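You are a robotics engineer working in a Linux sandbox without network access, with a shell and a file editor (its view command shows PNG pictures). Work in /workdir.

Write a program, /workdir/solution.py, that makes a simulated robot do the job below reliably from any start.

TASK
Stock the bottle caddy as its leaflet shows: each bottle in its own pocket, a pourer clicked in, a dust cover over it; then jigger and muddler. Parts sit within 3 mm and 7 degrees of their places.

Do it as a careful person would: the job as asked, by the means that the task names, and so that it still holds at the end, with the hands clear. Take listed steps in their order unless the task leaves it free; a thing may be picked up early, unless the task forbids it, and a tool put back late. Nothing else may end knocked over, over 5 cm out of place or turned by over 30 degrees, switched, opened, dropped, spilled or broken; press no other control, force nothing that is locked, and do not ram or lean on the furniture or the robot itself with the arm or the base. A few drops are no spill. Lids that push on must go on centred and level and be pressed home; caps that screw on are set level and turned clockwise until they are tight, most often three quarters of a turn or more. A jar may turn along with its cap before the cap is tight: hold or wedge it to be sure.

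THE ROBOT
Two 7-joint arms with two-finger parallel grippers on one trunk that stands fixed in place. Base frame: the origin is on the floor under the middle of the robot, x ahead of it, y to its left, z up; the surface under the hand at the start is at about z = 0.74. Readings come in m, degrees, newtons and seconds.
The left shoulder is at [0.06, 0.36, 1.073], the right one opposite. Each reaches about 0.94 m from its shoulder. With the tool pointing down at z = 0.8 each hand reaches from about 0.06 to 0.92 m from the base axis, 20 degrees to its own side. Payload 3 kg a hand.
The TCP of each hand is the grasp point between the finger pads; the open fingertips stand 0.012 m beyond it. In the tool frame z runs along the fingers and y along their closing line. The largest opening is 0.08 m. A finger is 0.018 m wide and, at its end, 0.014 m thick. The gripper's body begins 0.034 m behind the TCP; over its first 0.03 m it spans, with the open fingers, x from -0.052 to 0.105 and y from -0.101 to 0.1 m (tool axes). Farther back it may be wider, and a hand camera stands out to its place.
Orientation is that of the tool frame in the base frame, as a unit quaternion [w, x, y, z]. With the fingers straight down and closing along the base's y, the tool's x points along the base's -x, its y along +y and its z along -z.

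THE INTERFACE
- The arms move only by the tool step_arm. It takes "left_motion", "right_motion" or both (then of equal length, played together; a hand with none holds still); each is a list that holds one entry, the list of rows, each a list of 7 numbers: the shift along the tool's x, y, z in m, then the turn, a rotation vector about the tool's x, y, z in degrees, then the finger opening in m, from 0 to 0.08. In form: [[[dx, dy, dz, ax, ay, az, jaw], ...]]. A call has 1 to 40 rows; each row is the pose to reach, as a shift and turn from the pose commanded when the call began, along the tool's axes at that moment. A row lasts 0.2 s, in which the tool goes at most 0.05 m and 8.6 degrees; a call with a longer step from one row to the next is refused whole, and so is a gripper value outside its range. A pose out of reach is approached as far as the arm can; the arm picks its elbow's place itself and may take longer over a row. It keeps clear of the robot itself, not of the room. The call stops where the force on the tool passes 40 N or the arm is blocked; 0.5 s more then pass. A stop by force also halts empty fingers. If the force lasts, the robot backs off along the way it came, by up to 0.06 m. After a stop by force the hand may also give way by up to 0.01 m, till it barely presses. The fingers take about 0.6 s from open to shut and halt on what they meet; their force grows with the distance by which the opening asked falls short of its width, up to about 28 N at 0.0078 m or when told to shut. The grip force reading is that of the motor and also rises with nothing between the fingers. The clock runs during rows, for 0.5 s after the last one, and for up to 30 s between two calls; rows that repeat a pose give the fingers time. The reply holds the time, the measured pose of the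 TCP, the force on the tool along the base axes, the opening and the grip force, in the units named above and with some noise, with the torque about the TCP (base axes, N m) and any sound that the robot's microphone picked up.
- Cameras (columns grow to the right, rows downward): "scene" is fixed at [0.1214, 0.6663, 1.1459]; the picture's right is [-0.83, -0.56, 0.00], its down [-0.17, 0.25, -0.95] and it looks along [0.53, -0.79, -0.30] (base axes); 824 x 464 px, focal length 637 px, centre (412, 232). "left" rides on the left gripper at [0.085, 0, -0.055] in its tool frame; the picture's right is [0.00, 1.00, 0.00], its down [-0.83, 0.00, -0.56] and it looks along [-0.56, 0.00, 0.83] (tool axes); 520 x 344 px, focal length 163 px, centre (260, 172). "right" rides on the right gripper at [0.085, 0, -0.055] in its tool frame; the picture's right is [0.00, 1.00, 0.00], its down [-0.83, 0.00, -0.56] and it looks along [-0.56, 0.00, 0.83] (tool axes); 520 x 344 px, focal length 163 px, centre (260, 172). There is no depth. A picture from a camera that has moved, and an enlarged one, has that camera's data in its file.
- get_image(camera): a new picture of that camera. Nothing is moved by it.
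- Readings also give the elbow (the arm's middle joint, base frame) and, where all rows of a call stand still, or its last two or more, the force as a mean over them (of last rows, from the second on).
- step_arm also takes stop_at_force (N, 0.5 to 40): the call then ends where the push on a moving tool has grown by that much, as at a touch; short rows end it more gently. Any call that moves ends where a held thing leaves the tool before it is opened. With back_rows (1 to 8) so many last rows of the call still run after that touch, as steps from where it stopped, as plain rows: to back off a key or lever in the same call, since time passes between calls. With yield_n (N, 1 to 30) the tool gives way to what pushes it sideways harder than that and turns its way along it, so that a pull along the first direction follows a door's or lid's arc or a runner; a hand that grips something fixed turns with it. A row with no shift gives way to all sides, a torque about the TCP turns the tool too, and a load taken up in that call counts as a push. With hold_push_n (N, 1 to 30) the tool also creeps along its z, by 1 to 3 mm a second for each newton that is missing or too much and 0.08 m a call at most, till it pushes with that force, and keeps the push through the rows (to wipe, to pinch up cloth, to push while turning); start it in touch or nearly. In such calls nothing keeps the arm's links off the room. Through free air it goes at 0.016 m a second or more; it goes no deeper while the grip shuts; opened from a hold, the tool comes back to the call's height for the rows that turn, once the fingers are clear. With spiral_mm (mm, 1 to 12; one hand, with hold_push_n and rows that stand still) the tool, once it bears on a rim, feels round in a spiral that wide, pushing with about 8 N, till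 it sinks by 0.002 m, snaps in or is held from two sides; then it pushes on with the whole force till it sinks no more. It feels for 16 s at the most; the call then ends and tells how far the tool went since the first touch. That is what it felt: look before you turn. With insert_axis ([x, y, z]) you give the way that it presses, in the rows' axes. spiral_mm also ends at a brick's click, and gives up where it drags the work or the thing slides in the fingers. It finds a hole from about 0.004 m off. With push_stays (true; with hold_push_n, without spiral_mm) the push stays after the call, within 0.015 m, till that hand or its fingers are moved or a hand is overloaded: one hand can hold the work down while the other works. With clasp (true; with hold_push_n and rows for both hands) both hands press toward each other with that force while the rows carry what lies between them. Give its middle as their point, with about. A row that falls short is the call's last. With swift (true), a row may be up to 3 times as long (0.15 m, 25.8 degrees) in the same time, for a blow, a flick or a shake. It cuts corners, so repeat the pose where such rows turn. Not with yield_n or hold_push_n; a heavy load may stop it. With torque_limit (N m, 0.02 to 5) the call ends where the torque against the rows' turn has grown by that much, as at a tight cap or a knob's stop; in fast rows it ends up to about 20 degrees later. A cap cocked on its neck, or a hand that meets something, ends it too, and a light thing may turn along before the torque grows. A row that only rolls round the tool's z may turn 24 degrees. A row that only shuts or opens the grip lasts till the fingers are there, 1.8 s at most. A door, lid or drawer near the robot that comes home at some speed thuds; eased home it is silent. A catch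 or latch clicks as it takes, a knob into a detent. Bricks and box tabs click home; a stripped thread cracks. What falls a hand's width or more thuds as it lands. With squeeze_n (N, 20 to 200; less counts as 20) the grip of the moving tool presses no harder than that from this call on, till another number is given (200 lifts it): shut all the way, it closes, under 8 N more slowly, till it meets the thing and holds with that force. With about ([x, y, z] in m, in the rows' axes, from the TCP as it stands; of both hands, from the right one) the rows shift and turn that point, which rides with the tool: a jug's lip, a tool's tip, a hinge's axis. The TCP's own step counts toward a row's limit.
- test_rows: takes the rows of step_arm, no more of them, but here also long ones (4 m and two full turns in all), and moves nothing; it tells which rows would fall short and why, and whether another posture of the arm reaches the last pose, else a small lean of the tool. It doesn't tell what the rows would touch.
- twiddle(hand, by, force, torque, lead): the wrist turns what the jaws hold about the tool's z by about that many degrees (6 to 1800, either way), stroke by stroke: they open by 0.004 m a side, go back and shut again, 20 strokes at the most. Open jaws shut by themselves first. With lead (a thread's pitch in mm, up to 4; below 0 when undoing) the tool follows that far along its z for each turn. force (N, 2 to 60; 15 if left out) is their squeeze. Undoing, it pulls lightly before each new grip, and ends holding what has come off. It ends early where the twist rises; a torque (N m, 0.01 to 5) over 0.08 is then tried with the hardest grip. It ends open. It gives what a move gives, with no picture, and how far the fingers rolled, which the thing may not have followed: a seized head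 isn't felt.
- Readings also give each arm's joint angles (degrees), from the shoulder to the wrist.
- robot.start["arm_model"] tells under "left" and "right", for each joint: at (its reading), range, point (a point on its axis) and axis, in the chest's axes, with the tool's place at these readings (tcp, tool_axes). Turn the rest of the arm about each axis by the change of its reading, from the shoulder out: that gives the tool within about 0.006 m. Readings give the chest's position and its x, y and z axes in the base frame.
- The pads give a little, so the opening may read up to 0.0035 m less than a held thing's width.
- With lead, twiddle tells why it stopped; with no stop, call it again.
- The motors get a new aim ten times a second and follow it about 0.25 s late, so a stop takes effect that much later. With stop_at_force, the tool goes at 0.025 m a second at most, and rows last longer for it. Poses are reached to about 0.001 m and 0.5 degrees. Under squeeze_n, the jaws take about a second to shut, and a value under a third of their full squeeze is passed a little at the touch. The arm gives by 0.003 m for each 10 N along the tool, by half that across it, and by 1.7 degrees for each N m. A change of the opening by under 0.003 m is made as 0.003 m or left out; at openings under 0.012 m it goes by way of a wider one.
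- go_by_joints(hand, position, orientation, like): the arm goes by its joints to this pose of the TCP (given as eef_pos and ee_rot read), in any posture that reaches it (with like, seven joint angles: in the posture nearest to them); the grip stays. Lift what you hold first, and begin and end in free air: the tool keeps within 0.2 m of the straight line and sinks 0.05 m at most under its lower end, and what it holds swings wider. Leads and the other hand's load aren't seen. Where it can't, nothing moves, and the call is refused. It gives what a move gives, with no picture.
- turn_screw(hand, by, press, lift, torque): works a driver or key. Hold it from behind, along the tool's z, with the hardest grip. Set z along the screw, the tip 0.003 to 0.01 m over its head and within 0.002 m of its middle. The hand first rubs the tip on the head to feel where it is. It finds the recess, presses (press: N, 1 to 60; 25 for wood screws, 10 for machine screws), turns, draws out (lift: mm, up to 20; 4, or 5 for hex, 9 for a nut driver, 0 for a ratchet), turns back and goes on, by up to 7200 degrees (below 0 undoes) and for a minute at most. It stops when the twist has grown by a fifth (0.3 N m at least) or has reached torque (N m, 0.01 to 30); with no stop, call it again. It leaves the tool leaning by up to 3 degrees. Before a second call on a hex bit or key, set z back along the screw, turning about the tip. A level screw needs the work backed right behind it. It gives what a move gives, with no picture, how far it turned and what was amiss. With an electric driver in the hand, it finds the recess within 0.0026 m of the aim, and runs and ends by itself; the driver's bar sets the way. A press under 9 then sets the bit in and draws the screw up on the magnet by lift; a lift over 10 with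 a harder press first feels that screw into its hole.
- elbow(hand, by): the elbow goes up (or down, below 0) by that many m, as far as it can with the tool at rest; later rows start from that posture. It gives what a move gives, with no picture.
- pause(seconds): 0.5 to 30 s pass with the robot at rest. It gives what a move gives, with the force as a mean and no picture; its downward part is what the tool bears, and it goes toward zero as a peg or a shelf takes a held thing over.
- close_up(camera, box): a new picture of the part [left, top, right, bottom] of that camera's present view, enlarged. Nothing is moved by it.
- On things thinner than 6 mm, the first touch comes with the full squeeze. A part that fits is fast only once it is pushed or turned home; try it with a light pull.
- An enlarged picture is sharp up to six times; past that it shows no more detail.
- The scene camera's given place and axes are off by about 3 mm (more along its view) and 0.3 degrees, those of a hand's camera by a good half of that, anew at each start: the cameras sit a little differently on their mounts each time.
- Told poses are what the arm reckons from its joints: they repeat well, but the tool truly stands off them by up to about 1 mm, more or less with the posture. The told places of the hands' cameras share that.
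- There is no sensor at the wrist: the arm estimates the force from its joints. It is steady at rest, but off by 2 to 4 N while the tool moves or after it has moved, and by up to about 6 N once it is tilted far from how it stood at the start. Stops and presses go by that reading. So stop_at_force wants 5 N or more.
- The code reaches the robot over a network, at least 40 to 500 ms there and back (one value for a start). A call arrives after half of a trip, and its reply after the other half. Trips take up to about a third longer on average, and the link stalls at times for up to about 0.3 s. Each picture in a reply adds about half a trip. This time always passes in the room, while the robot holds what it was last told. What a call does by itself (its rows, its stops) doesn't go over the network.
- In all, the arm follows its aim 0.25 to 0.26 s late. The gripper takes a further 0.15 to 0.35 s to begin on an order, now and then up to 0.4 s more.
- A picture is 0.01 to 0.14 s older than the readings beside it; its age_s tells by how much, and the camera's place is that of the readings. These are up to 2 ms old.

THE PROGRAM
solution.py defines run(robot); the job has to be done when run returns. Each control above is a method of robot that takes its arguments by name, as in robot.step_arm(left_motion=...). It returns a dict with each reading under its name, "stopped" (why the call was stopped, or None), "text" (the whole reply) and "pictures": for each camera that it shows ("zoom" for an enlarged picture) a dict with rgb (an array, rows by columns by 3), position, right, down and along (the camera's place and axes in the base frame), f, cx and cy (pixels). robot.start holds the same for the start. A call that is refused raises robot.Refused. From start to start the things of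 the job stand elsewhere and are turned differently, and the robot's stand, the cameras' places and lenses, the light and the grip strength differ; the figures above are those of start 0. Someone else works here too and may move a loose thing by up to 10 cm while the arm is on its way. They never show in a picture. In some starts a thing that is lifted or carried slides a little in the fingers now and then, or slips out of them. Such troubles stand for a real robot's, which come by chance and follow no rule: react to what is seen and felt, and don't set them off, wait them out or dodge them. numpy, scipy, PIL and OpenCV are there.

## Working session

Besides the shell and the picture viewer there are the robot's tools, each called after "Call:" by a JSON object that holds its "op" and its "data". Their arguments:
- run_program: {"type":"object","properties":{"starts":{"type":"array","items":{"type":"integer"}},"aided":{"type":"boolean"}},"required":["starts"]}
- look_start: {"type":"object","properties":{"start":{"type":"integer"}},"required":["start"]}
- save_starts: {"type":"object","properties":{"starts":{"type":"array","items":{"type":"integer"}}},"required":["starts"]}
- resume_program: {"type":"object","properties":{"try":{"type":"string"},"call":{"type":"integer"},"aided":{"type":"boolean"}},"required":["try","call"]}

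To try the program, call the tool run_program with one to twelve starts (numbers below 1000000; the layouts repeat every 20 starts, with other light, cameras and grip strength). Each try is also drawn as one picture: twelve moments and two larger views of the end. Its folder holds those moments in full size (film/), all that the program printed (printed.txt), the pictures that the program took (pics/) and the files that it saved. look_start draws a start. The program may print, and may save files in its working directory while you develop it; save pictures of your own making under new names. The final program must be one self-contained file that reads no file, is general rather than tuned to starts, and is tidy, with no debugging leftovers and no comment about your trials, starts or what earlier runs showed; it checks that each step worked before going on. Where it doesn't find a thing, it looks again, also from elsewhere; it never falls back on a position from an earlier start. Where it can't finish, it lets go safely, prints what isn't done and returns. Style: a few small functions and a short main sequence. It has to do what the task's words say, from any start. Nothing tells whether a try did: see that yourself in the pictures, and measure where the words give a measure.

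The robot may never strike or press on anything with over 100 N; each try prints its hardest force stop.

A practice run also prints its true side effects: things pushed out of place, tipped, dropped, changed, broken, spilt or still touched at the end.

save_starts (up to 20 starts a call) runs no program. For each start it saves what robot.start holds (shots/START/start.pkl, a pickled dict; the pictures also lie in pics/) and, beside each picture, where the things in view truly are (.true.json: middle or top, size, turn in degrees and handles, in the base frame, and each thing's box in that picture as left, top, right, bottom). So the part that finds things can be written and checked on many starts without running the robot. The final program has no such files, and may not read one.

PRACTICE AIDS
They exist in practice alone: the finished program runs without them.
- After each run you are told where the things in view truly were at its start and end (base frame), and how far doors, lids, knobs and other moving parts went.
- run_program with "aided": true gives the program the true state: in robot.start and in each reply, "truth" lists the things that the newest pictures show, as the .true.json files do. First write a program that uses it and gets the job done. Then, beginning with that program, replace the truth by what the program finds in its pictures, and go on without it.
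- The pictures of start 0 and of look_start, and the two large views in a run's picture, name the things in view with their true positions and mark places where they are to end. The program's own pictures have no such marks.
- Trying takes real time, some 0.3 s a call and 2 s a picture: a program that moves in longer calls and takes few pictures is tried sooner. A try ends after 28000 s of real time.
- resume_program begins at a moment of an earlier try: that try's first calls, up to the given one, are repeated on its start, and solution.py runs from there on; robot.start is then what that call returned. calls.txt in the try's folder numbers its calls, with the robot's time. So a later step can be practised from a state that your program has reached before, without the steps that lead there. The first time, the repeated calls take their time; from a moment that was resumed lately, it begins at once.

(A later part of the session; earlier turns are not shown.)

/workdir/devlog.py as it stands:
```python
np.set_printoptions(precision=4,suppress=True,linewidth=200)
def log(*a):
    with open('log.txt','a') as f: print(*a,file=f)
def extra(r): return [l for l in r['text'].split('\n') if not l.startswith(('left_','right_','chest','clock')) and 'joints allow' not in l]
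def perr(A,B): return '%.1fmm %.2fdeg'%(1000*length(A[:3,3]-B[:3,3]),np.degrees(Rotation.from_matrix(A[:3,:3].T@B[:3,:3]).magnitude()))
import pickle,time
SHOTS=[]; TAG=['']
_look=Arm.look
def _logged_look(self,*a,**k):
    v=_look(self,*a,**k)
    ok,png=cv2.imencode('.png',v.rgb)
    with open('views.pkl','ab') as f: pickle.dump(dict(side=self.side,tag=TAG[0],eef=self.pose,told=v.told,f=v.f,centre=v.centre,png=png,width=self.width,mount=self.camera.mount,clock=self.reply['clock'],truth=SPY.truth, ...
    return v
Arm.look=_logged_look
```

```bash
cd /workdir && ls && cat build.sh && wc -l src/*.py
```

```text
build.sh
colstat.py
data.py
dev.py
devlog.py
devrun.py
ed.py
epi.py
errs.py
hook1.py
hook2.py
lib0.py
loads.py
mock.py
o1.txt
o2.txt
pic.py
pics
pourers.pkl
probe.py
probe2.py
probe3.py
refit.py
runs
sheet.py
shots
solution.py
src
start0
sum.py
t1.py
t10.py
t11.py
t12.py
t13.py
t14.py
t15.py
t16.py
t17.py
t18.py
t19.py
t2.py
t20.py
t21.py
t22.py
t23.py
t24.py
t25.py
t26.py
t27.py
t28.py
t29.py
t3.py
t30.py
t31.py
t32.py
t33.py
t34.py
t35.py
t36.py
t37.py
t38.py
t39.py
t4.py
t40.py
t41.py
t42.py
t43.py
t44.py
t45.py
t46.py
t47.py
t48.py
t49.py
t5.py
t50.py
t51.py
t52.py
t53.py
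t6.py
t7.py
t8.py
t9.py
topmap.py
v
#!/bin/sh
# build.sh files... : modules + dev log + those files;  build.sh : the real program (note() lines stripped)
cd /workdir
if [ -n "$1" ]; then cat src/[a-z]_*.py devlog.py "$@" > solution.py
else cat src/[a-z]_*.py | python3 -c "
import re,sys
s=sys.stdin.read()
s=s.replace('def note(*words):\n    \"\"\"DEV\"\"\"\n\n\n','')
print(re.sub(r'(?m)^ +note\(.*\n','',s),end='')" > solution.py; fi
python3 -c "compile(open('solution.py').read(),'s','exec')"
   93 src/a_base.py
  206 src/b_shapes.py
  249 src/c_sight.py
  163 src/e_arm.py
  151 src/f_space.py
  250 src/g_survey.py
  163 src/h_plan.py
  139 src/i_handle.py
   75 src/j_pourer.py
  109 src/z_main.py
 1598 total
```

```bash
cd /workdir && cat src/a_base.py src/b_shapes.py
```

```text
"""Stocks the bottle caddy: bottles, pourers, dust covers, then jigger and muddler.

Lengths are in m (shape tables in mm), angles in degrees, poses are 4 x 4 matrices in the base frame.
A thing's pose has its origin in the middle of its foot and its z along its axis.
"""
import collections
import contextlib
import copy
import itertools

import cv2
import numpy as np
from numpy.linalg import inv
from scipy.spatial.transform import Rotation

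TABLE = 0.74
X, Y, Z = np.eye(3)


class Trouble(Exception):
    """A step did not go as planned."""


class Lost(Trouble):
    """A thing is not where it was thought to be."""


class Missing(Lost):
    """A thing is not to be seen anywhere on the table."""


def note(*words):
    """DEV"""


def shift(x, y=None, z=None):
    """A move by a vector or by three numbers; an array of vectors gives an array of poses."""
    vectors = np.asarray(x if y is None else (x, y, z))
    poses = np.tile(np.eye(4), (*vectors.shape[:-1], 1, 1))
    poses[..., :3, 3] = vectors
    return poses


def turn(axis, degrees):
    """Rotation about an axis through the origin; an array of angles gives an array of poses."""
    vectors = np.multiply.outer(np.radians(degrees), axis)
    poses = np.tile(np.eye(4), (*vectors.shape[:-1], 1, 1))
    poses[..., :3, :3] = Rotation.from_rotvec(vectors.reshape(-1, 3)).as_matrix().reshape(*vectors.shape, 3)
    return poses


def apply(pose, points):
    return np.asarray(points) @ np.swapaxes(pose[..., :3, :3], -1, -2) + pose[..., None, :3, 3]


def dot(a, b):
    return np.einsum("...i,...i->...", a, b)


def length(vector):
    return np.sqrt(dot(vector, vector))


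def unit(vector):
    return vector / (length(vector)[..., None] + 1e-12)


def angle(a, b):
    return np.degrees(np.arccos(np.clip(dot(unit(a), unit(b)), -1, 1)))


def nearest_spin(pose, other):
    """A pose turned about its z so that it differs least from another."""
    local = inv(pose) @ other
    return pose @ turn(Z, np.degrees(np.arctan2(local[1, 0] - local[0, 1], local[0, 0] + local[1, 1])))


def above(pose, height):
    return shift(height * Z) @ pose


def grid(xs, ys, z=TABLE):
    return np.stack(np.broadcast_arrays(np.asarray(xs)[:, None], np.asarray(ys), z), -1)


def surroundings(points, margin=0.01):
    return (points[:, None] + margin * np.array([X, Y, -X, -Y])).reshape(-1, 3)


SPIN_ANGLES = np.r_[0:180:15, -180:0:15]
SPINS = turn(Z, SPIN_ANGLES)


# ---------------------------------------------------------------- the shapes of the things

class Shape:
    """The edges and colours by which a thing is known, and the space that it fills."""

    def __init__(self):
        self.edges = np.zeros((0, 13))  # point, tangent, the normals of both faces, whether drawn by colour or shade
        self.limbs = np.zeros((0, 8))   # slices of round surfaces: middle, step along the axis, radius, slope
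        self.discs = []                 # slices that can hide other edges: middle, radius
        self.spots = []                 # point, colour
        self.solids = []                # convex clouds of points

    def lathe(self, profile, drawn=(), at=(0, 0, 0), step=7):
        """Adds a round body. The profile's (height, radius) go up its outside and down its inside."""
        profile = np.array([(profile[0][0], 0), *profile, (profile[-1][0], 0)]) / 1000
        at, steps = np.array(at) / 1000, np.diff(profile, axis=0)
        for k, (height, radius) in enumerate(profile[1:-1]):
            before, after = unit(steps[k]), unit(steps[k + 1])
            if before[0] * after[1] - before[1] * after[0] < 1e-6:
                self.rim(at + height * Z, Z, radius, before, after, k in drawn, step)
                self.discs.append((at + height * Z, radius))
            if steps[k + 1][0] > 0:
                self.tube(at + height * Z, at + profile[k + 2][0] * Z, radius, profile[k + 2][1], step)
        return self

    def rim(self, middle, axis, radius, before, after, drawn, step):
        """Adds a circular edge between two stretches of a profile."""
        count = max(10, int(2000 * np.pi * radius / step))
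        out = turn(axis, np.arange(count) * 360 / count)[:, :3, 1]
        self.edges = np.r_[self.edges, np.c_[middle + radius * out, np.cross(axis, out) * 2 * np.pi * radius / count,
                                             before[0] * out - before[1] * axis, after[0] * out - after[1] * axis, [drawn] * count]]
        return self

    def tube(self, start, end, first, last, step):
        span = length(end - start)
        count = int(np.ceil(1000 * span / step))
        share = (np.arange(count)[:, None] + 0.5) / count
        self.limbs = np.r_[self.limbs, np.c_[start + share * (end - start), [(end - start) / count] * count,
                                             first + share * (last - first), [(last - first) / span] * count]]
        out = turn(Z, np.arange(0, 360, 30))[:, :3, 0]
        self.solids.append(np.r_[start + first * out, end + last * out])
        return self

    def slab(self, corners, thickness=0, step=12):
        """Adds a plate, given its upper face's corners counterclockwise."""
        corners = np.array(corners) / 1000
        for a, b in zip(corners, np.roll(corners, -1, 0)):
            count = int(np.ceil(1000 * length(b - a) / step))
            points = a + (np.arange(count)[:, None] + 0.5) / count * (b - a)
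            for depth, face in ((0, Z), (thickness / 1000, -Z)):
                rest = [*(b - a) / count, *face, *np.cross(unit(b - a), Z), 0]
                self.edges = np.r_[self.edges, np.c_[points - depth * Z, [rest] * count]]
        self.solids.append(corners)
        return self

    def cloud(self):
        return np.concatenate(self.solids)

    def sketch(self):
        """The shape with a third of its outline, for a quick search."""
        sketch = copy.copy(self)
        sketch.edges, sketch.limbs = self.edges[::3], self.limbs[::3]
        return sketch

    def top(self, height):
        """The shape with only the outline above a height."""
        top = copy.copy(self)
        top.edges, top.limbs = (rows[rows[:, 2] > height] for rows in (self.edges, self.limbs))
        return top

    def turned(self, spin):
        """The shape turned about its axis."""
        turned = copy.copy(self)
        turned.edges, turned.limbs = (np.c_[apply(spin, rows[:, :count].reshape(-1, 3)).reshape(-1, count), rows[:, count:]]
                                      for rows, count in ((self.edges, 12), (self.limbs, 6)))
        return turned

    def holding(self, other, place):
        """The shape as it looks with another one standing at a place."""
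        both = copy.copy(self)
        both.edges, both.limbs = (np.r_[mine, theirs + np.pad(place, (0, theirs.shape[1] - 3))]
                                  for mine, theirs in ((self.edges, other.edges), (self.limbs, other.limbs)))
        both.discs = self.discs + [(middle + place, radius) for middle, radius in other.discs]
        both.spots = [spot for spot in self.spots if length((spot[0] - place)[:2]) > 0.01]
        both.spots += [(point + place, colour) for point, colour in other.spots]
        return both

    def paint(self, colour, *points):
        self.spots += [(np.array(point) / 1000, colour) for point in points]
        return self

    def outline(self, eyes):
        """Points, tangents and visibility of the edges that show from each eye (all in the shape's frame)."""
        eyes, edges, limbs = eyes[:, None], self.edges, self.limbs
        first, second = (dot(edges[:, k:k + 3], eyes - edges[:, :3]) > 0 for k in (6, 9))
        shown = [(first != second) | (first & (edges[:, 12] > 0))]
        points, tangents = ([np.broadcast_to(edges[:, k:k + 3], (*first.shape, 3))] for k in (0, 3))
        axis, sight = unit(limbs[:, 3:6]), eyes - limbs[:, :3]
        across = sight - dot(sight, axis)[..., None] * axis
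        cos = ((limbs[:, 6] + limbs[:, 7] * dot(sight, axis)) / (length(across) + 1e-9))[..., None]
        for side in (-1, 1):
            out = cos * unit(across) + side * np.sqrt(np.clip(1 - cos ** 2, 0, 1)) * np.cross(axis, unit(across))
            points.append(limbs[:, :3] + limbs[:, 6:7] * out)
            tangents.append((axis + limbs[:, 7:8] * out) * length(limbs[:, 3:6])[:, None])
            shown.append(abs(cos[..., 0]) < 1)
        points, tangents, shown = (np.concatenate(part, 1) for part in (points, tangents, shown))
        rays = eyes - points
        for middle, radius in self.discs:
            way = (middle[2] - points[..., 2]) / (rays[..., 2] + 1e-12)
            shown &= (way < 1e-3) | (length(points + way[..., None] * rays - middle) > radius - 0.0002)
        return points, tangents, shown


def rectangle(depth, width, z, x=0, y=0):
    return [(x + a * depth / 2, y + b * width / 2, z) for a, b in ((-1, -1), (1, -1), (1, 1), (-1, 1))]


def on_axis(*heights):
    return [(0, 0, height) for height in heights]


def ring(foot, top, radius):
    """The profile of a socket with a chamfered mouth."""
    return [(foot, radius), (top, radius), (top - 2.5, radius - 2.4), (foot, radius - 2.4)]


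def bottle(colour, drawn, *heights):
    profile = [(0, 24), (36, 24), (39, 24), (88, 24), (90, 24), (100.5, 24), (126, 12.4), (155, 12.4),
               (155, 15.5), (160, 15.5), (160, 10.2), (140, 10.2)]
    return Shape().lathe(profile, drawn).paint(colour, *on_axis(*heights))


BOTTLES = ("rum", "cacao", "banana", "curacao")
POCKETS = dict(zip(BOTTLES, [(38.1, y, 16) for y in (111, 37, -37, -111)]))
SEATS = {**POCKETS, "jigger": (-45, 74, 16), "muddler": (-45, -74, 16)}
MUDDLER_STAND = (60, 0, 10)


def caddy():
    shape = Shape().slab(rectangle(146.7, 302.1, 16), 14.6)
    for (x, y, z), colour in zip(POCKETS.values(), ("white", None, "yellow", "blue")):
        shape.lathe(ring(z, 47.8, 28.2), (1,), (x, y, 0), 9).paint("dark", (x, y, 43))
        if colour:
            shape.slab(rectangle(13.6, 56.5, z, 1.4, y), step=6).paint(colour, (1.4, y - 25, z), (1.4, y + 25, z))
    shape.lathe(ring(16, 24, 21.2), (1,), (*SEATS["jigger"][:2], 0))
    return shape.lathe(ring(16, 50, 15.5), (1,), (*SEATS["muddler"][:2], 0))


def block():
    shape = Shape().slab(rectangle(168.3, 109, 10), 10)
    for x, y in itertools.product((-50, 5), (-28, 28)):
        shape.lathe(ring(10, 27.7, 13.7), (1,), (x, y, 0))
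    shape.lathe(ring(10, 39.6, 17.5), (1,), (*MUDDLER_STAND[:2], 0))
    return shape.paint("wood", *itertools.product((-76, -22, 34, 76), (-46, 46), [10]))


def leaflet():
    shape = Shape().slab([(0, -211, 2), (149, -211, 266), (149, 211, 266), (0, 211, 2)])
    shape.solids = [np.array(rectangle(4, 422, min(1.78 * x + 6, 266), x)) / 1000 for x in range(2, 200, 4)]
    return shape.paint("white", *[(x, y, 1.78 * x) for x in (8, 60, 140) for y in (-200, 200)])


def table():
    """The front right corner of the table. Walls stand at its right and back; its left part belongs to another job."""
    shape = Shape().slab(rectangle(543, 900, 0, 271.5, 450), step=10)
    shape.edges = shape.edges[(shape.edges[:, :2] < (0.54, 0.89)).all(1)]
    shape.solids = np.array([rectangle(2000, 300, 2000, 0, -168), rectangle(300, 3000, 2000, 700, 1000),
                             rectangle(290, 200, 80, 175, 935), rectangle(500, 700, 260, 280, 1380)]) / 1000
    return shape.paint("any", (250, 250, 0))


def pourer(cork):
    """A pourer as far as it looks the same from all sides, given its cork's profile."""
    profile = [(1, 5.7), *cork, (22, 8.2), (22, 12), (27, 12.5), (32, 12.3), (35.3, 10.4), (35.3, 4.4)]
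    shape = Shape().lathe(profile, (len(cork) + 2, len(cork) + 5), step=3).tube(0.0353 * Z, 0.054 * Z, 0.0044, 0.0037, 3)
    shape.solids += Shape().tube(0.054 * Z, 0.074 * Z, 0.004, 0.01, 3).solids
    return shape.paint("black", *on_axis(4, 10, 16)).paint("light", *on_axis(28))


def spout():
    """A pourer as it looks close up: with fins on its cork, and a spout that is bent toward x."""
    fins = [corner for height in (6.3, 11.3, 16.3) for corner in ((height - 1.3, 5.7), (height, 8.8), (height + 0.7, 5.7))]
    start, knee, tip = np.array([(0.5, 0, 54), (2.4, 0, 63.4), (7.6, 0, 73.3)]) / 1000
    shape = pourer([*fins, (19.5, 8.2)]).tube(start, knee, 0.0037, 0.0032, 1.5).tube(knee, tip, 0.0032, 0.0025, 1.5)
    return shape.rim(tip, unit(tip - knee), 0.0025, (1, 0), (0, -1), True, 0.6)


SHAPES = {
    "rum": bottle("cream", (1, 4, 10), 45, 62, 80),
    "cacao": bottle("brown", (2, 3, 10), 20, 62, 105, 140),
    "banana": bottle("yellow", (2, 3, 10), 20, 62, 105, 140),
    "curacao": bottle("blue", (2, 3, 10), 20, 62, 105, 140),
    "cover": Shape().lathe([(0, 16), (59.4, 15.7)], step=5).paint("red", *on_axis(8, 30, 52)),
    "jigger": Shape().lathe([(0, 17.8), (30, 9), (74.5, 20.5), (74.5, 19.3), (32, 8)], (2,), step=5)
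                     .paint("brass", *on_axis(8, 30, 55)),
    "muddler": Shape().lathe([(0, 12), (34, 12.2), (85, 7.8), (125, 10.9), (135, 7)], step=5)
                      .paint("beech", *on_axis(45, 70, 95, 122)),
    "pourer": pourer([(6, 8.2)]),
    "spout": spout(),
    "caddy": caddy(),
    "block": block(),
    "leaflet": leaflet(),
    "other leaflet": leaflet(),
    "table": table(),
}
```

```bash
cd /workdir && cat src/c_sight.py src/e_arm.py
```

```text
# ---------------------------------------------------------------- finding things in pictures

COLOURS = {  # ranges of log(red / green), log(blue / green) and log(brightness)
    "red": ((0.7, 3), (-1.1, -0.1), (3, 6)),
    "brown": ((0.35, 1.05), (-1, -0.2), (0, 3.7)),
    "yellow": ((0.13, 0.45), (-4, -1.2), (3.4, 6)),
    "blue": ((-3, -0.1), (0.15, 3), (2.5, 6)),
    "brass": ((0.15, 0.9), (-4, -0.9), (2.8, 6)),
    "wood": ((0.16, 0.4), (-1.1, -0.4), (3.7, 6)),
    "beech": ((0.35, 0.52), (-1.5, -0.85), (3.4, 6)),
    "dark": ((0.05, 0.55), (-0.55, -0.05), (0, 3.8)),
    "black": ((-0.02, 0.21), (-0.36, -0.04), (0, 3.4)),
    "white": ((-0.05, 0.15), (-0.3, 0), (4.7, 6)),
    "light": ((-0.1, 0.35), (-1, 0.1), (3.7, 6)),
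    "cream": ((0, 0.16), (-0.42, -0.13), (3.5, 6)),
    "any": ((-9, 9), (-9, 9), (0, 9)),
}
GREY = np.array([0.06, -0.17, 0])  # the table's colour
HINT, FAIR, SURE = 0.06, 0.08, 0.15  # the scores from which a thing may be there, a large one is there, any one is there
ALIKE = 0.12  # the least likeness at which a close picture shows a thing
DIPS = {0: 1, 16: 0.92, -8: 0.85}  # the angles by which a lying pourer may dip its spout, and how readily each is believed


def sample(image, pixels):
    """The image's values at pixel places, zero outside it."""
    flat = (pixels.reshape(-1, 2) - 0.5).astype(np.float32)
    padded = np.pad(flat, ((0, -len(flat) % 512), (0, 0))).reshape(-1, 512, 2)
    values = cv2.remap(image, padded, None, cv2.INTER_LINEAR)
    return values.reshape(-1, *image.shape[2:])[:len(flat)].reshape(*pixels.shape[:-1], *image.shape[2:])


def edge_field(rgb):
    """Thin ridges along all edges, about 1 high; their two parts tell the doubled angle of the edge's normal."""
    image = cv2.GaussianBlur(rgb.astype(np.float32), (0, 0), 1)
    gx, gy = cv2.Scharr(image, -1, 1, 0), cv2.Scharr(image, -1, 0, 1)
    xx, yy, xy = dot(gx, gx), dot(gy, gy), dot(gx, gy)
    strength = np.sqrt(xx + yy) + 1e-6
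    peak = cv2.dilate(strength, np.ones((3, 3)))
    rise = peak - cv2.erode(strength, np.ones((7, 7)))
    gain = (strength / peak) ** 6 * (rise / peak) ** 2 * rise ** 2 / (rise ** 2 + (3 * np.percentile(strength, 30)) ** 2)
    return np.dstack([xx - yy, 2 * xy]) * (gain / strength ** 2)[..., None]


class Camera:
    """How a camera truly sits on its mount, and its colour cast."""

    def __init__(self):
        self.mount, self.cast = np.eye(4), np.zeros(3)


class View:
    """One picture, with what is worked out from it."""

    def __init__(self, picture, camera):
        self.camera, self.rgb, self.f = camera, picture["rgb"], picture["f"]
        self.centre, self.size = np.array([picture["cx"], picture["cy"]]), self.rgb.shape[1::-1]
        self.told = np.r_[np.array([picture[key] for key in ("right", "down", "along", "position")]).T, [[0, 0, 0, 1]]]
        self.edges = edge_field(self.rgb)
        self.soft_edges = 2 * cv2.GaussianBlur(self.edges, (0, 0), 1.6)
        red, green, blue = np.log(cv2.GaussianBlur(self.rgb, (0, 0), 0.8) + np.float32(6)).transpose(2, 0, 1)
        self.tones = np.dstack([red - green, blue - green, (red + green + blue) / 3])

    @property
    def pose(self):
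        return self.told @ self.camera.mount

    def pixels(self, points):
        """Where points in the camera's frame show, and whether that is inside the picture."""
        pixels = self.centre + self.f * points[..., :2] / np.maximum(points[..., 2:], 0.01)
        return pixels, ((pixels > 2) & (pixels < np.subtract(self.size, 2))).all(-1)

    def project(self, points):
        return self.pixels((points - self.pose[:3, 3]) @ self.pose[:3, :3])

    def tones_at(self, points):
        pixels, inside = self.project(points)
        return sample(self.tones, pixels) - self.camera.cast, inside

    def balance(self, points):
        """Corrects the camera's colour cast by points that lie mostly on the bare table."""
        tones, inside = self.tones_at(points)
        self.camera.cast += (np.median(tones[inside], 0) - GREY) * (1, 1, 0)

    def takes_in(self, middles, radius):
        """Whether any of a ball round each of these points is in the picture."""
        local, half = (middles - self.pose[:3, 3]) @ self.pose[:3, :3], np.divide(self.size, 2)
        return (abs(self.pixels(local)[0] - half) < half + self.f * radius / np.maximum(local[:, 2:], 0.01)).all(1)

    def outline(self, shape, poses):
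        """The shape's edges at these poses: points in the camera's frame, pixels, normals, lengths in pixels."""
        local = inv(self.pose) @ poses
        points, tangents, shown = shape.outline(inv(local)[:, :3, 3])
        pixels, inside = self.pixels(apply(local, points))
        along = self.pixels(apply(local, points + tangents))[0] - pixels
        return apply(local, points), pixels, unit(along)[..., ::-1] * (1, -1), length(along) * (shown & inside)


def edge_match(field, pixels, normals):
    x, y = np.moveaxis(normals, -1, 0)
    return np.clip(dot(sample(field, pixels), np.stack([x * x - y * y, 2 * x * y], -1)), -1, 1)


def edge_evidence(view, shape, poses):
    _, pixels, normals, spans = view.outline(shape, poses)
    return dot(spans, edge_match(view.soft_edges, pixels, normals)) / 30, spans.sum(-1) / 30


def colour_evidence(view, shape, poses):
    tones, inside = view.tones_at(apply(poses, np.array([point for point, _ in shape.spots])))
    excess = (tones - np.clip(tones, *np.transpose([COLOURS[name] for _, name in shape.spots], (2, 0, 1)))) / (0.07, 0.12, 0.2)
    return dot(inside, np.exp(-dot(excess, excess))), inside.sum(-1)


def agreement(evidence, shape, poses, views):
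    """The share of the shape's outline or colours that the pictures bear out at each pose."""
    tally, cloud = np.zeros((2, len(poses))), shape.cloud()
    middles, radius = apply(poses, cloud.mean(0)[None])[:, 0], length(cloud - cloud.mean(0)).max()
    for view in views:
        near = np.flatnonzero(view.takes_in(middles, radius))
        for start in range(0, len(near), 1000):
            part = near[start:start + 1000]
            tally[:, part] += evidence(view, shape, poses[part])
    return tally[0] / (tally[1] + 1)


def score(shape, pose, views):
    edges, colours = (agreement(evidence, shape, pose[None], views)[0] for evidence in (edge_evidence, colour_evidence))
    return edges * np.sqrt(colours)


def likeness(shape, pose, views):
    """Like the score, but by the outline alone: close up, the hand's shadow changes colours."""
    return agreement(edge_evidence, shape, pose[None], views)[0]


def best_fit(shape, poses, views, freedom):
    """Fits a shape from each of some poses, and gives the best likeness and its pose."""
    fits = [fit(shape, pose, views, freedom, 0.002) for pose in poses]
    return max(((likeness(shape, pose, views), pose) for pose in fits), key=lambda match: match[0])


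def likeliest(shape, poses, views, count=3):
    """The few poses at which the outline matches best."""
    poses = poses.reshape(-1, 4, 4)
    return poses[np.argsort(-agreement(edge_evidence, shape, poses, views))[:count]]


def search(shape, poses, views, count=1, keep=25000):
    """The best matches of a shape near the given poses, best first: score and fitted pose."""
    poses = poses.reshape(-1, 4, 4)
    colours = agreement(colour_evidence, shape, poses, views)
    best = np.argsort(-colours)[:min(keep, (colours >= 0.35 * colours.max()).sum())]
    poses, found = poses[best], []
    values = agreement(edge_evidence, shape.sketch(), poses, views) * np.sqrt(colours[best])
    middles = apply(poses, shape.cloud().mean(0)[None])[:, 0]
    while len(found) < count + 3 and values.max() > 0:
        best = np.argmax(values)
        pose = fit(shape, poses[best], views, resting(shape, poses[best]))
        found.append((score(shape, pose, views), pose))
        values[length(middles - middles[best]) < 0.03] = 0
    return sorted(found, key=lambda match: -match[0])[:count]


def fit(shape, pose, views, freedom, reach=0.003, calibrate=False):
    """Draws the shape's outline onto the edges that lie within about `reach` of it.

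    Each row of freedom is a likely step (shift, turn in radians) in the shape's frame.
    With calibrate, the mount of the views' camera is fitted too."""
    mount = np.diag([0.002] * 3 + [0.003] * 3)[:6 * calibrate]
    gone = np.zeros(len(freedom) + len(mount))
    views = [view for view in views if view.outline(shape, pose[None])[3].any()] or views[:1]
    for spread in np.geomspace(reach, 0.0002, 10):
        weight, pull = np.eye(len(gone)), -gone
        for view in views:
            points, pixels, normals, spans = (part[0] for part in view.outline(shape, pose[None]))
            points, pixels, normals, spans = (part[spans > 0] for part in (points, pixels, normals, spans))
            if not len(points):
                continue
            scale = view.f / points[:, 2:]
            blur = np.maximum(spread * scale, 1)
            offsets = np.linspace(-2.5, 2.5, 41) * blur
            match = edge_match(view.edges, pixels[:, None] + offsets[..., None] * normals[:, None], normals[:, None])
            match = np.maximum(match, 0) ** 2 * np.exp(-0.5 * (offsets / blur) ** 2)
            trust = match.max(1) * np.minimum(spans, 8) / 8 / blur[:, 0] ** 2
            push = scale * np.c_[normals, -dot(normals, points[:, :2]) / points[:, 2]]
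            local = inv(view.pose) @ pose
            effect = np.c_[np.c_[push @ local[:3, :3], np.cross(points - local[:3, 3], push) @ local[:3, :3]] @ freedom.T,
                           -np.c_[push, np.cross(points, push)] @ mount.T]
            weight = weight + effect.T * trust @ effect
            pull = pull + effect.T * trust @ (dot(match, offsets) / (match.sum(1) + 1e-9))
        step = np.linalg.solve(weight, pull)
        gone += step
        pose = pose @ twist(step[:len(freedom)] @ freedom)
        views[0].camera.mount = views[0].camera.mount @ twist(step[len(freedom):] @ mount)
    return pose


def twist(step):
    return shift(step[:3]) @ turn(step[3:], np.degrees(1))


def freedom(frame, shifts, turns):
    """Likely steps along (mm) and about (degrees) the axes of a frame that is given in the shape's own."""
    axes = frame[:3, :3].T
    steps = np.block([[axes, np.zeros((3, 3))], [np.cross(frame[:3, 3], axes), axes]])
    return steps * np.r_[np.divide(shifts, 1000), np.radians(turns)][:, None]


def level_frame(pose, point):
    """An upright frame at a point of a lying thing, with its x along the thing."""
    return shift(apply(pose, [point])[0]) @ turn(Z, np.degrees(np.arctan2(pose[1, 2], pose[0, 2])))


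def resting(shape, pose):
    """The freedom of a thing that stands or lies on a level surface."""
    if abs(pose[2, 2]) > 0.7:
        return freedom(np.eye(4), (4, 4, 0), (0, 0, 4))
    return freedom(inv(pose) @ level_frame(pose, shape.cloud().mean(0)), (4, 4, 0.7), (0, 0, 4))


def dipped(pose, dip):
    """The pose of a lying pourer that has rocked on its collar."""
    return level_frame(pose, 0.03 * Z) @ turn(Y, 90 + dip) @ shift(-0.03 * Z)


def fit_pourer(pose, views):
    """Finds how a lying pourer dips and where its spout is bent to: likeness, pose and shape."""
    fits, roll = [], freedom(np.eye(4), (0, 0, 0), (0, 0, 15))
    for (dip, trust), spin in itertools.product(DIPS.items(), SPINS[::3]):
        start, shape = dipped(pose, dip), SHAPES["spout"].turned(spin)
        value, rolled = best_fit(shape, [start], views, np.r_[resting(shape, start), roll])
        upright = nearest_spin(rolled, start)
        fits.append((value * trust, upright, shape.turned(inv(upright) @ rolled)))
    return max(fits, key=lambda match: match[0])


def locate(thing, views):
    """Corrects the pose of a thing that close pictures show within a centimetre of it; gives the likeness, or else 0."""
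    shape, steps, pivot = SHAPES[thing.kind], np.arange(-0.01, 0.011, 0.002), shift(thing.middle())
    turns = turn(Z, [0] if thing.stands() else np.arange(-16, 17, 4))
    poses = shift(grid(steps, steps, 0).reshape(-1, 1, 3)) @ pivot @ turns @ inv(pivot) @ thing.pose
    value, pose = best_fit(shape, likeliest(shape, poses, views), views, resting(shape, thing.pose))
    if thing.kind == "pourer":
        value, pose, shape = fit_pourer(pose, views)
    note("spot", thing, value, pose)
    if value < ALIKE * (1.15 if thing.kind == "pourer" else 1.4):
        return 0
    thing.pose, thing.shape = pose, shape
    return value

# ---------------------------------------------------------------- the arms

DOWN = turn(Y, 180)
EMPTY = 0.004  # fingers that shut to less than this hold nothing


def box(low, high):
    """Points on the faces of a box (corners in mm)."""
    points = np.stack(np.meshgrid(*[np.linspace(a, b, int((b - a) / 10) + 2) for a, b in zip(low, high)]), -1).reshape(-1, 3)
    return points[((points == low) | (points == high)).any(1)] / 1000


PALM = np.r_[box((-20, -92, -47), (20, 92, -34)), box((-20, -101, -125), (20, 101, -45)), box((-34, -60, -125), (34, 60, -60)),
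             box((34, -6, -91), (72, 6, -58)), box((70, -15, -70), (100, 15, -40)), box((-52, -15, -81), (-20, 15, -45))]
FOREARM = np.array([(-0.28, 0), (-0.21, 0), (-0.15, 0.055), (0, 0.075), (0, 0)])  # along the axes of joints 5 and 6
FINGER = np.r_[box((-9, 0, -12), (9, 14, 12)), box((-10, 0, -34), (10, 22, -16))]


def hand(jaw):
    """Points on the hand, in the tool's frame."""
    return np.r_[PALM, FINGER + jaw / 2 * Y, -(FINGER + jaw / 2 * Y) * (1, 1, -1)]


class Arm:
    """One arm with its gripper and camera."""

    def __init__(self, robot, side):
        self.robot, self.side, self.camera = robot, side, Camera()
        self.read(robot.start)
        self.aim, self.jaw = self.pose, min(self.width, 0.08)
        self.load = self.hold = self.way = None  # the thing in the fingers, its pose in the tool's frame, how it was taken
        model, chest = robot.start["arm_model"][side], shift(robot.start["chest position"])
        chest[:3, :3] = np.transpose(robot.start["chest axes"])
        self.pivots, self.axes = apply(chest, model["point"]), unit(model["axis"] @ chest[:3, :3].T)
        self.home, self.home_pose = np.array(model["at"]), self.pose
        self.low, self.high = np.transpose(model["range"]) + [[10, 10, 10, 28, 10, 10, 8], [-10] * 6 + [-8]]
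        self.lens = View(robot.start["pictures"][side], self.camera)
        self.lens.told = inv(self.pose) @ self.lens.told
        self.set_berth(0.5 if side == "left" else -0.36)

    def set_berth(self, y):
        """Chooses where the arm waits while the other one works."""
        self.berth = shift(0.3, y, 1.15) @ DOWN
        self.rest = self.solve(self.berth[None])[0][0]
        self.berth_solids = [self.links(self.rest[None])[0], surroundings(apply(self.berth, hand(0.08)), 0.05)]

    def read(self, reply, still=False):
        self.reply, self.still, self.joints = reply, still, np.array(reply[self.side + "_joint angles"])
        self.width, self.force = reply[self.side + "_gripper_width"], np.array(reply[self.side + "_force"])
        self.pose = shift(reply[self.side + "_eef_pos"])
        self.pose[:3, :3] = Rotation.from_quat(np.roll(reply[self.side + "_ee_rot"], -1)).as_matrix()

    def forward(self, joints):
        """Tool poses, and a point and the direction of each joint's axis, for rows of joint angles."""
        motion, pivots, axes = np.tile(np.eye(4), (len(joints), 1, 1)), [], []
        for pivot, axis, change in zip(self.pivots, self.axes, (joints - self.home).T):
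            pivots.append(motion[:, :3, :3] @ pivot + motion[:, :3, 3])
            axes.append(motion[:, :3, :3] @ axis)
            motion = motion @ shift(pivot) @ turn(axis, change) @ shift(-pivot)
        return motion @ self.home_pose, np.stack(pivots, 1), np.stack(axes, 1)

    def links(self, joints):
        """Points on the elbow, forearm and wrist, for rows of joint angles."""
        tool, pivots, axes = self.forward(joints)
        elbow = pivots[:, 3:4] + [[0.058], [-0.058], [0]] * axes[:, 3:4]
        forearm = pivots[:, 4:5] + (FOREARM * (self.axes[0, 2], 1)) @ axes[:, 4:6]  # the left arm's axes are mirrored
        chain = np.concatenate([elbow, forearm, apply(tool, np.outer((-0.25, -0.15), Z))], 1)
        shares = np.linspace(0, 1, 4)[:, None, None, None]
        spine = np.concatenate(chain[:, :-1] * shares + chain[:, 1:] * (1 - shares), 1)
        ball = 0.06 * unit(np.array(list(itertools.product((-1, 0, 1), (-1, 0, 1), (-1, 0)))))
        return (spine[:, :, None] + ball).reshape(len(joints), spine.shape[1] * len(ball), 3)

    def body(self, joints):
        """Points on the forearm, the hand and its load (which may slide down a little), for rows of joint angles."""
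        tool, load = self.forward(joints)[0], apply(self.hold, self.load.shape.cloud()) if self.load else np.zeros((0, 3))
        return np.concatenate([self.links(joints), apply(tool, hand(self.width)), apply(tool, load) - 0.015 * Z], 1)

    def solve(self, poses, seed=None):
        """Joint angles for each pose, with the elbow up or near the seed, and whether they reach it."""
        joints = np.zeros((len(poses), 7)) + ([0, 20, 0, 100, 0, 60, -45] if seed is None else seed)
        if seed is None:
            outward = poses[:, :3, 3] - self.pivots[0]
            joints[:, 0] = np.degrees(np.arctan2(outward[:, 1], outward[:, 0])) * self.axes[0, 2]
        for count in range(30):
            tool, pivots, axes = self.forward(joints)
            error = np.c_[poses[:, :3, 3] - tool[:, :3, 3], 0.2 * Rotation.from_matrix(
                poses[:, :3, :3] @ np.swapaxes(tool[:, :3, :3], 1, 2)).as_rotvec()]
            effect = np.concatenate([np.cross(axes, tool[:, None, :3, 3] - pivots), 0.2 * axes], 2)
            tidy = -np.radians(joints) * [0, 0, 0.4, 0, 0.1, 0, 0] * (seed is None and count < 24)
            wanted = error - np.einsum("nji,nj->ni", effect, tidy)
            step = tidy + (effect @ np.linalg.solve(np.swapaxes(effect, 1, 2) @ effect + 1e-4 * np.eye(6), wanted[..., None]))[..., 0]
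            joints += np.degrees(step / np.maximum(1, abs(step).max(1, keepdims=True) / 0.5))
            joints[:, :6] = np.clip(joints[:, :6], self.low[:6], self.high[:6])
            if seed is None:
                joints[:, 6] = (joints[:, 6] + 225) % 360 - 225
            elif abs(step).max() < 1e-4:
                break
        return joints, (length(error) < 5e-4) & (joints[:, 6] > self.low[6]) & (joints[:, 6] < self.high[6])

    def strain(self, joints):
        """Grows from 0 as joints come near their limits."""
        return (np.clip(1 - np.minimum(joints - self.low, self.high - joints) / 25, 0, 1) ** 2).sum(-1)

    def aims_at(self, pose):
        return np.allclose(self.aim, pose, atol=1e-4)

    def swing(self, pose, joints):
        """Goes to a pose by the joints, in short stages, and tells whether nothing stopped it."""
        stages = np.linspace(self.joints, joints, 2 + int(abs(joints - self.joints).max() / 60))[1:]
        for stage, like in zip([*self.forward(stages)[0][:-1], pose], stages):
            quaternion = np.roll(Rotation.from_matrix(stage[:3, :3]).as_quat(), 1)
            note("swing", self, like)
            self.read(self.robot.go_by_joints(hand=self.side, position=stage[:3, 3].tolist(),
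                                              orientation=quaternion.tolist(), like=like.tolist()))
            self.aim = self.pose if self.reply["stopped"] else stage
            if self.reply["stopped"]:
                return False
        return True

    def move(self, pose=None, jaw=None, speed=0.1, rest=0, **options):
        """Goes straight to a pose and tells whether nothing stopped it."""
        pose, self.jaw = self.aim if pose is None else pose, self.jaw if jaw is None else jaw
        step = inv(self.aim) @ pose
        step = np.r_[step[:3, 3], Rotation.from_matrix(step[:3, :3]).as_rotvec(degrees=True)]
        count = int(np.clip(np.ceil(max(length(step[:3]) / speed / 0.2, length(step[3:]) / 7)), 1, 40 - rest))
        rows = [[*(step * min(k / count, 1)).tolist(), self.jaw] for k in range(1, count + rest + 1)]
        self.read(self.robot.step_arm(**{self.side + "_motion": [rows]}, **options))
        self.aim = self.pose if self.reply["stopped"] else pose
        return not self.reply["stopped"]

    def lower(self, pose):
        """Goes gently down to a pose, or till it touches, and tells how far above the pose it came to rest."""
        for _ in range(3):
            if self.move(pose, speed=0.025, rest=2, stop_at_force=10) or length(self.force) > 5:
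                break
        note("lower", self, pose)
        return self.pose[2, 3] - pose[2, 3]

    def wait(self, seconds):
        self.read(self.robot.pause(seconds=seconds), still=True)

    def look(self, points=None):
        """A picture of the camera's whole view, or enlarged round some points."""
        if not self.still:
            self.wait(0.5)
        self.aim = self.pose
        if points is None:
            picture = self.robot.get_image(camera=self.side)["pictures"][self.side]
        else:
            size = np.array(self.lens.size)
            pixels = np.clip(self.lens.project(apply(inv(self.pose), points))[0], 0, size)
            half = size / 2 * np.clip(np.max((np.ptp(pixels, axis=0) + 8) / size), 1 / 6, 1)
            middle = np.clip((pixels.min(0) + pixels.max(0)) / 2, half, size - half)
            corners = [round(value) for value in (*(middle - half), *(middle + half))]
            picture = self.robot.close_up(camera=self.side, box=corners)["pictures"]["zoom"]
        return View({**picture, "position": (self.pose @ self.lens.told)[:3, 3]}, self.camera)

    def sees(self, point, pose):
        """Whether, with the tool at a pose, a point lies in the part of the picture that the fingers leave free."""
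        pixel, inside = self.lens.project(apply(inv(pose), [point])[0])
        return inside and pixel[1] < 0.6 * self.lens.size[1]
```

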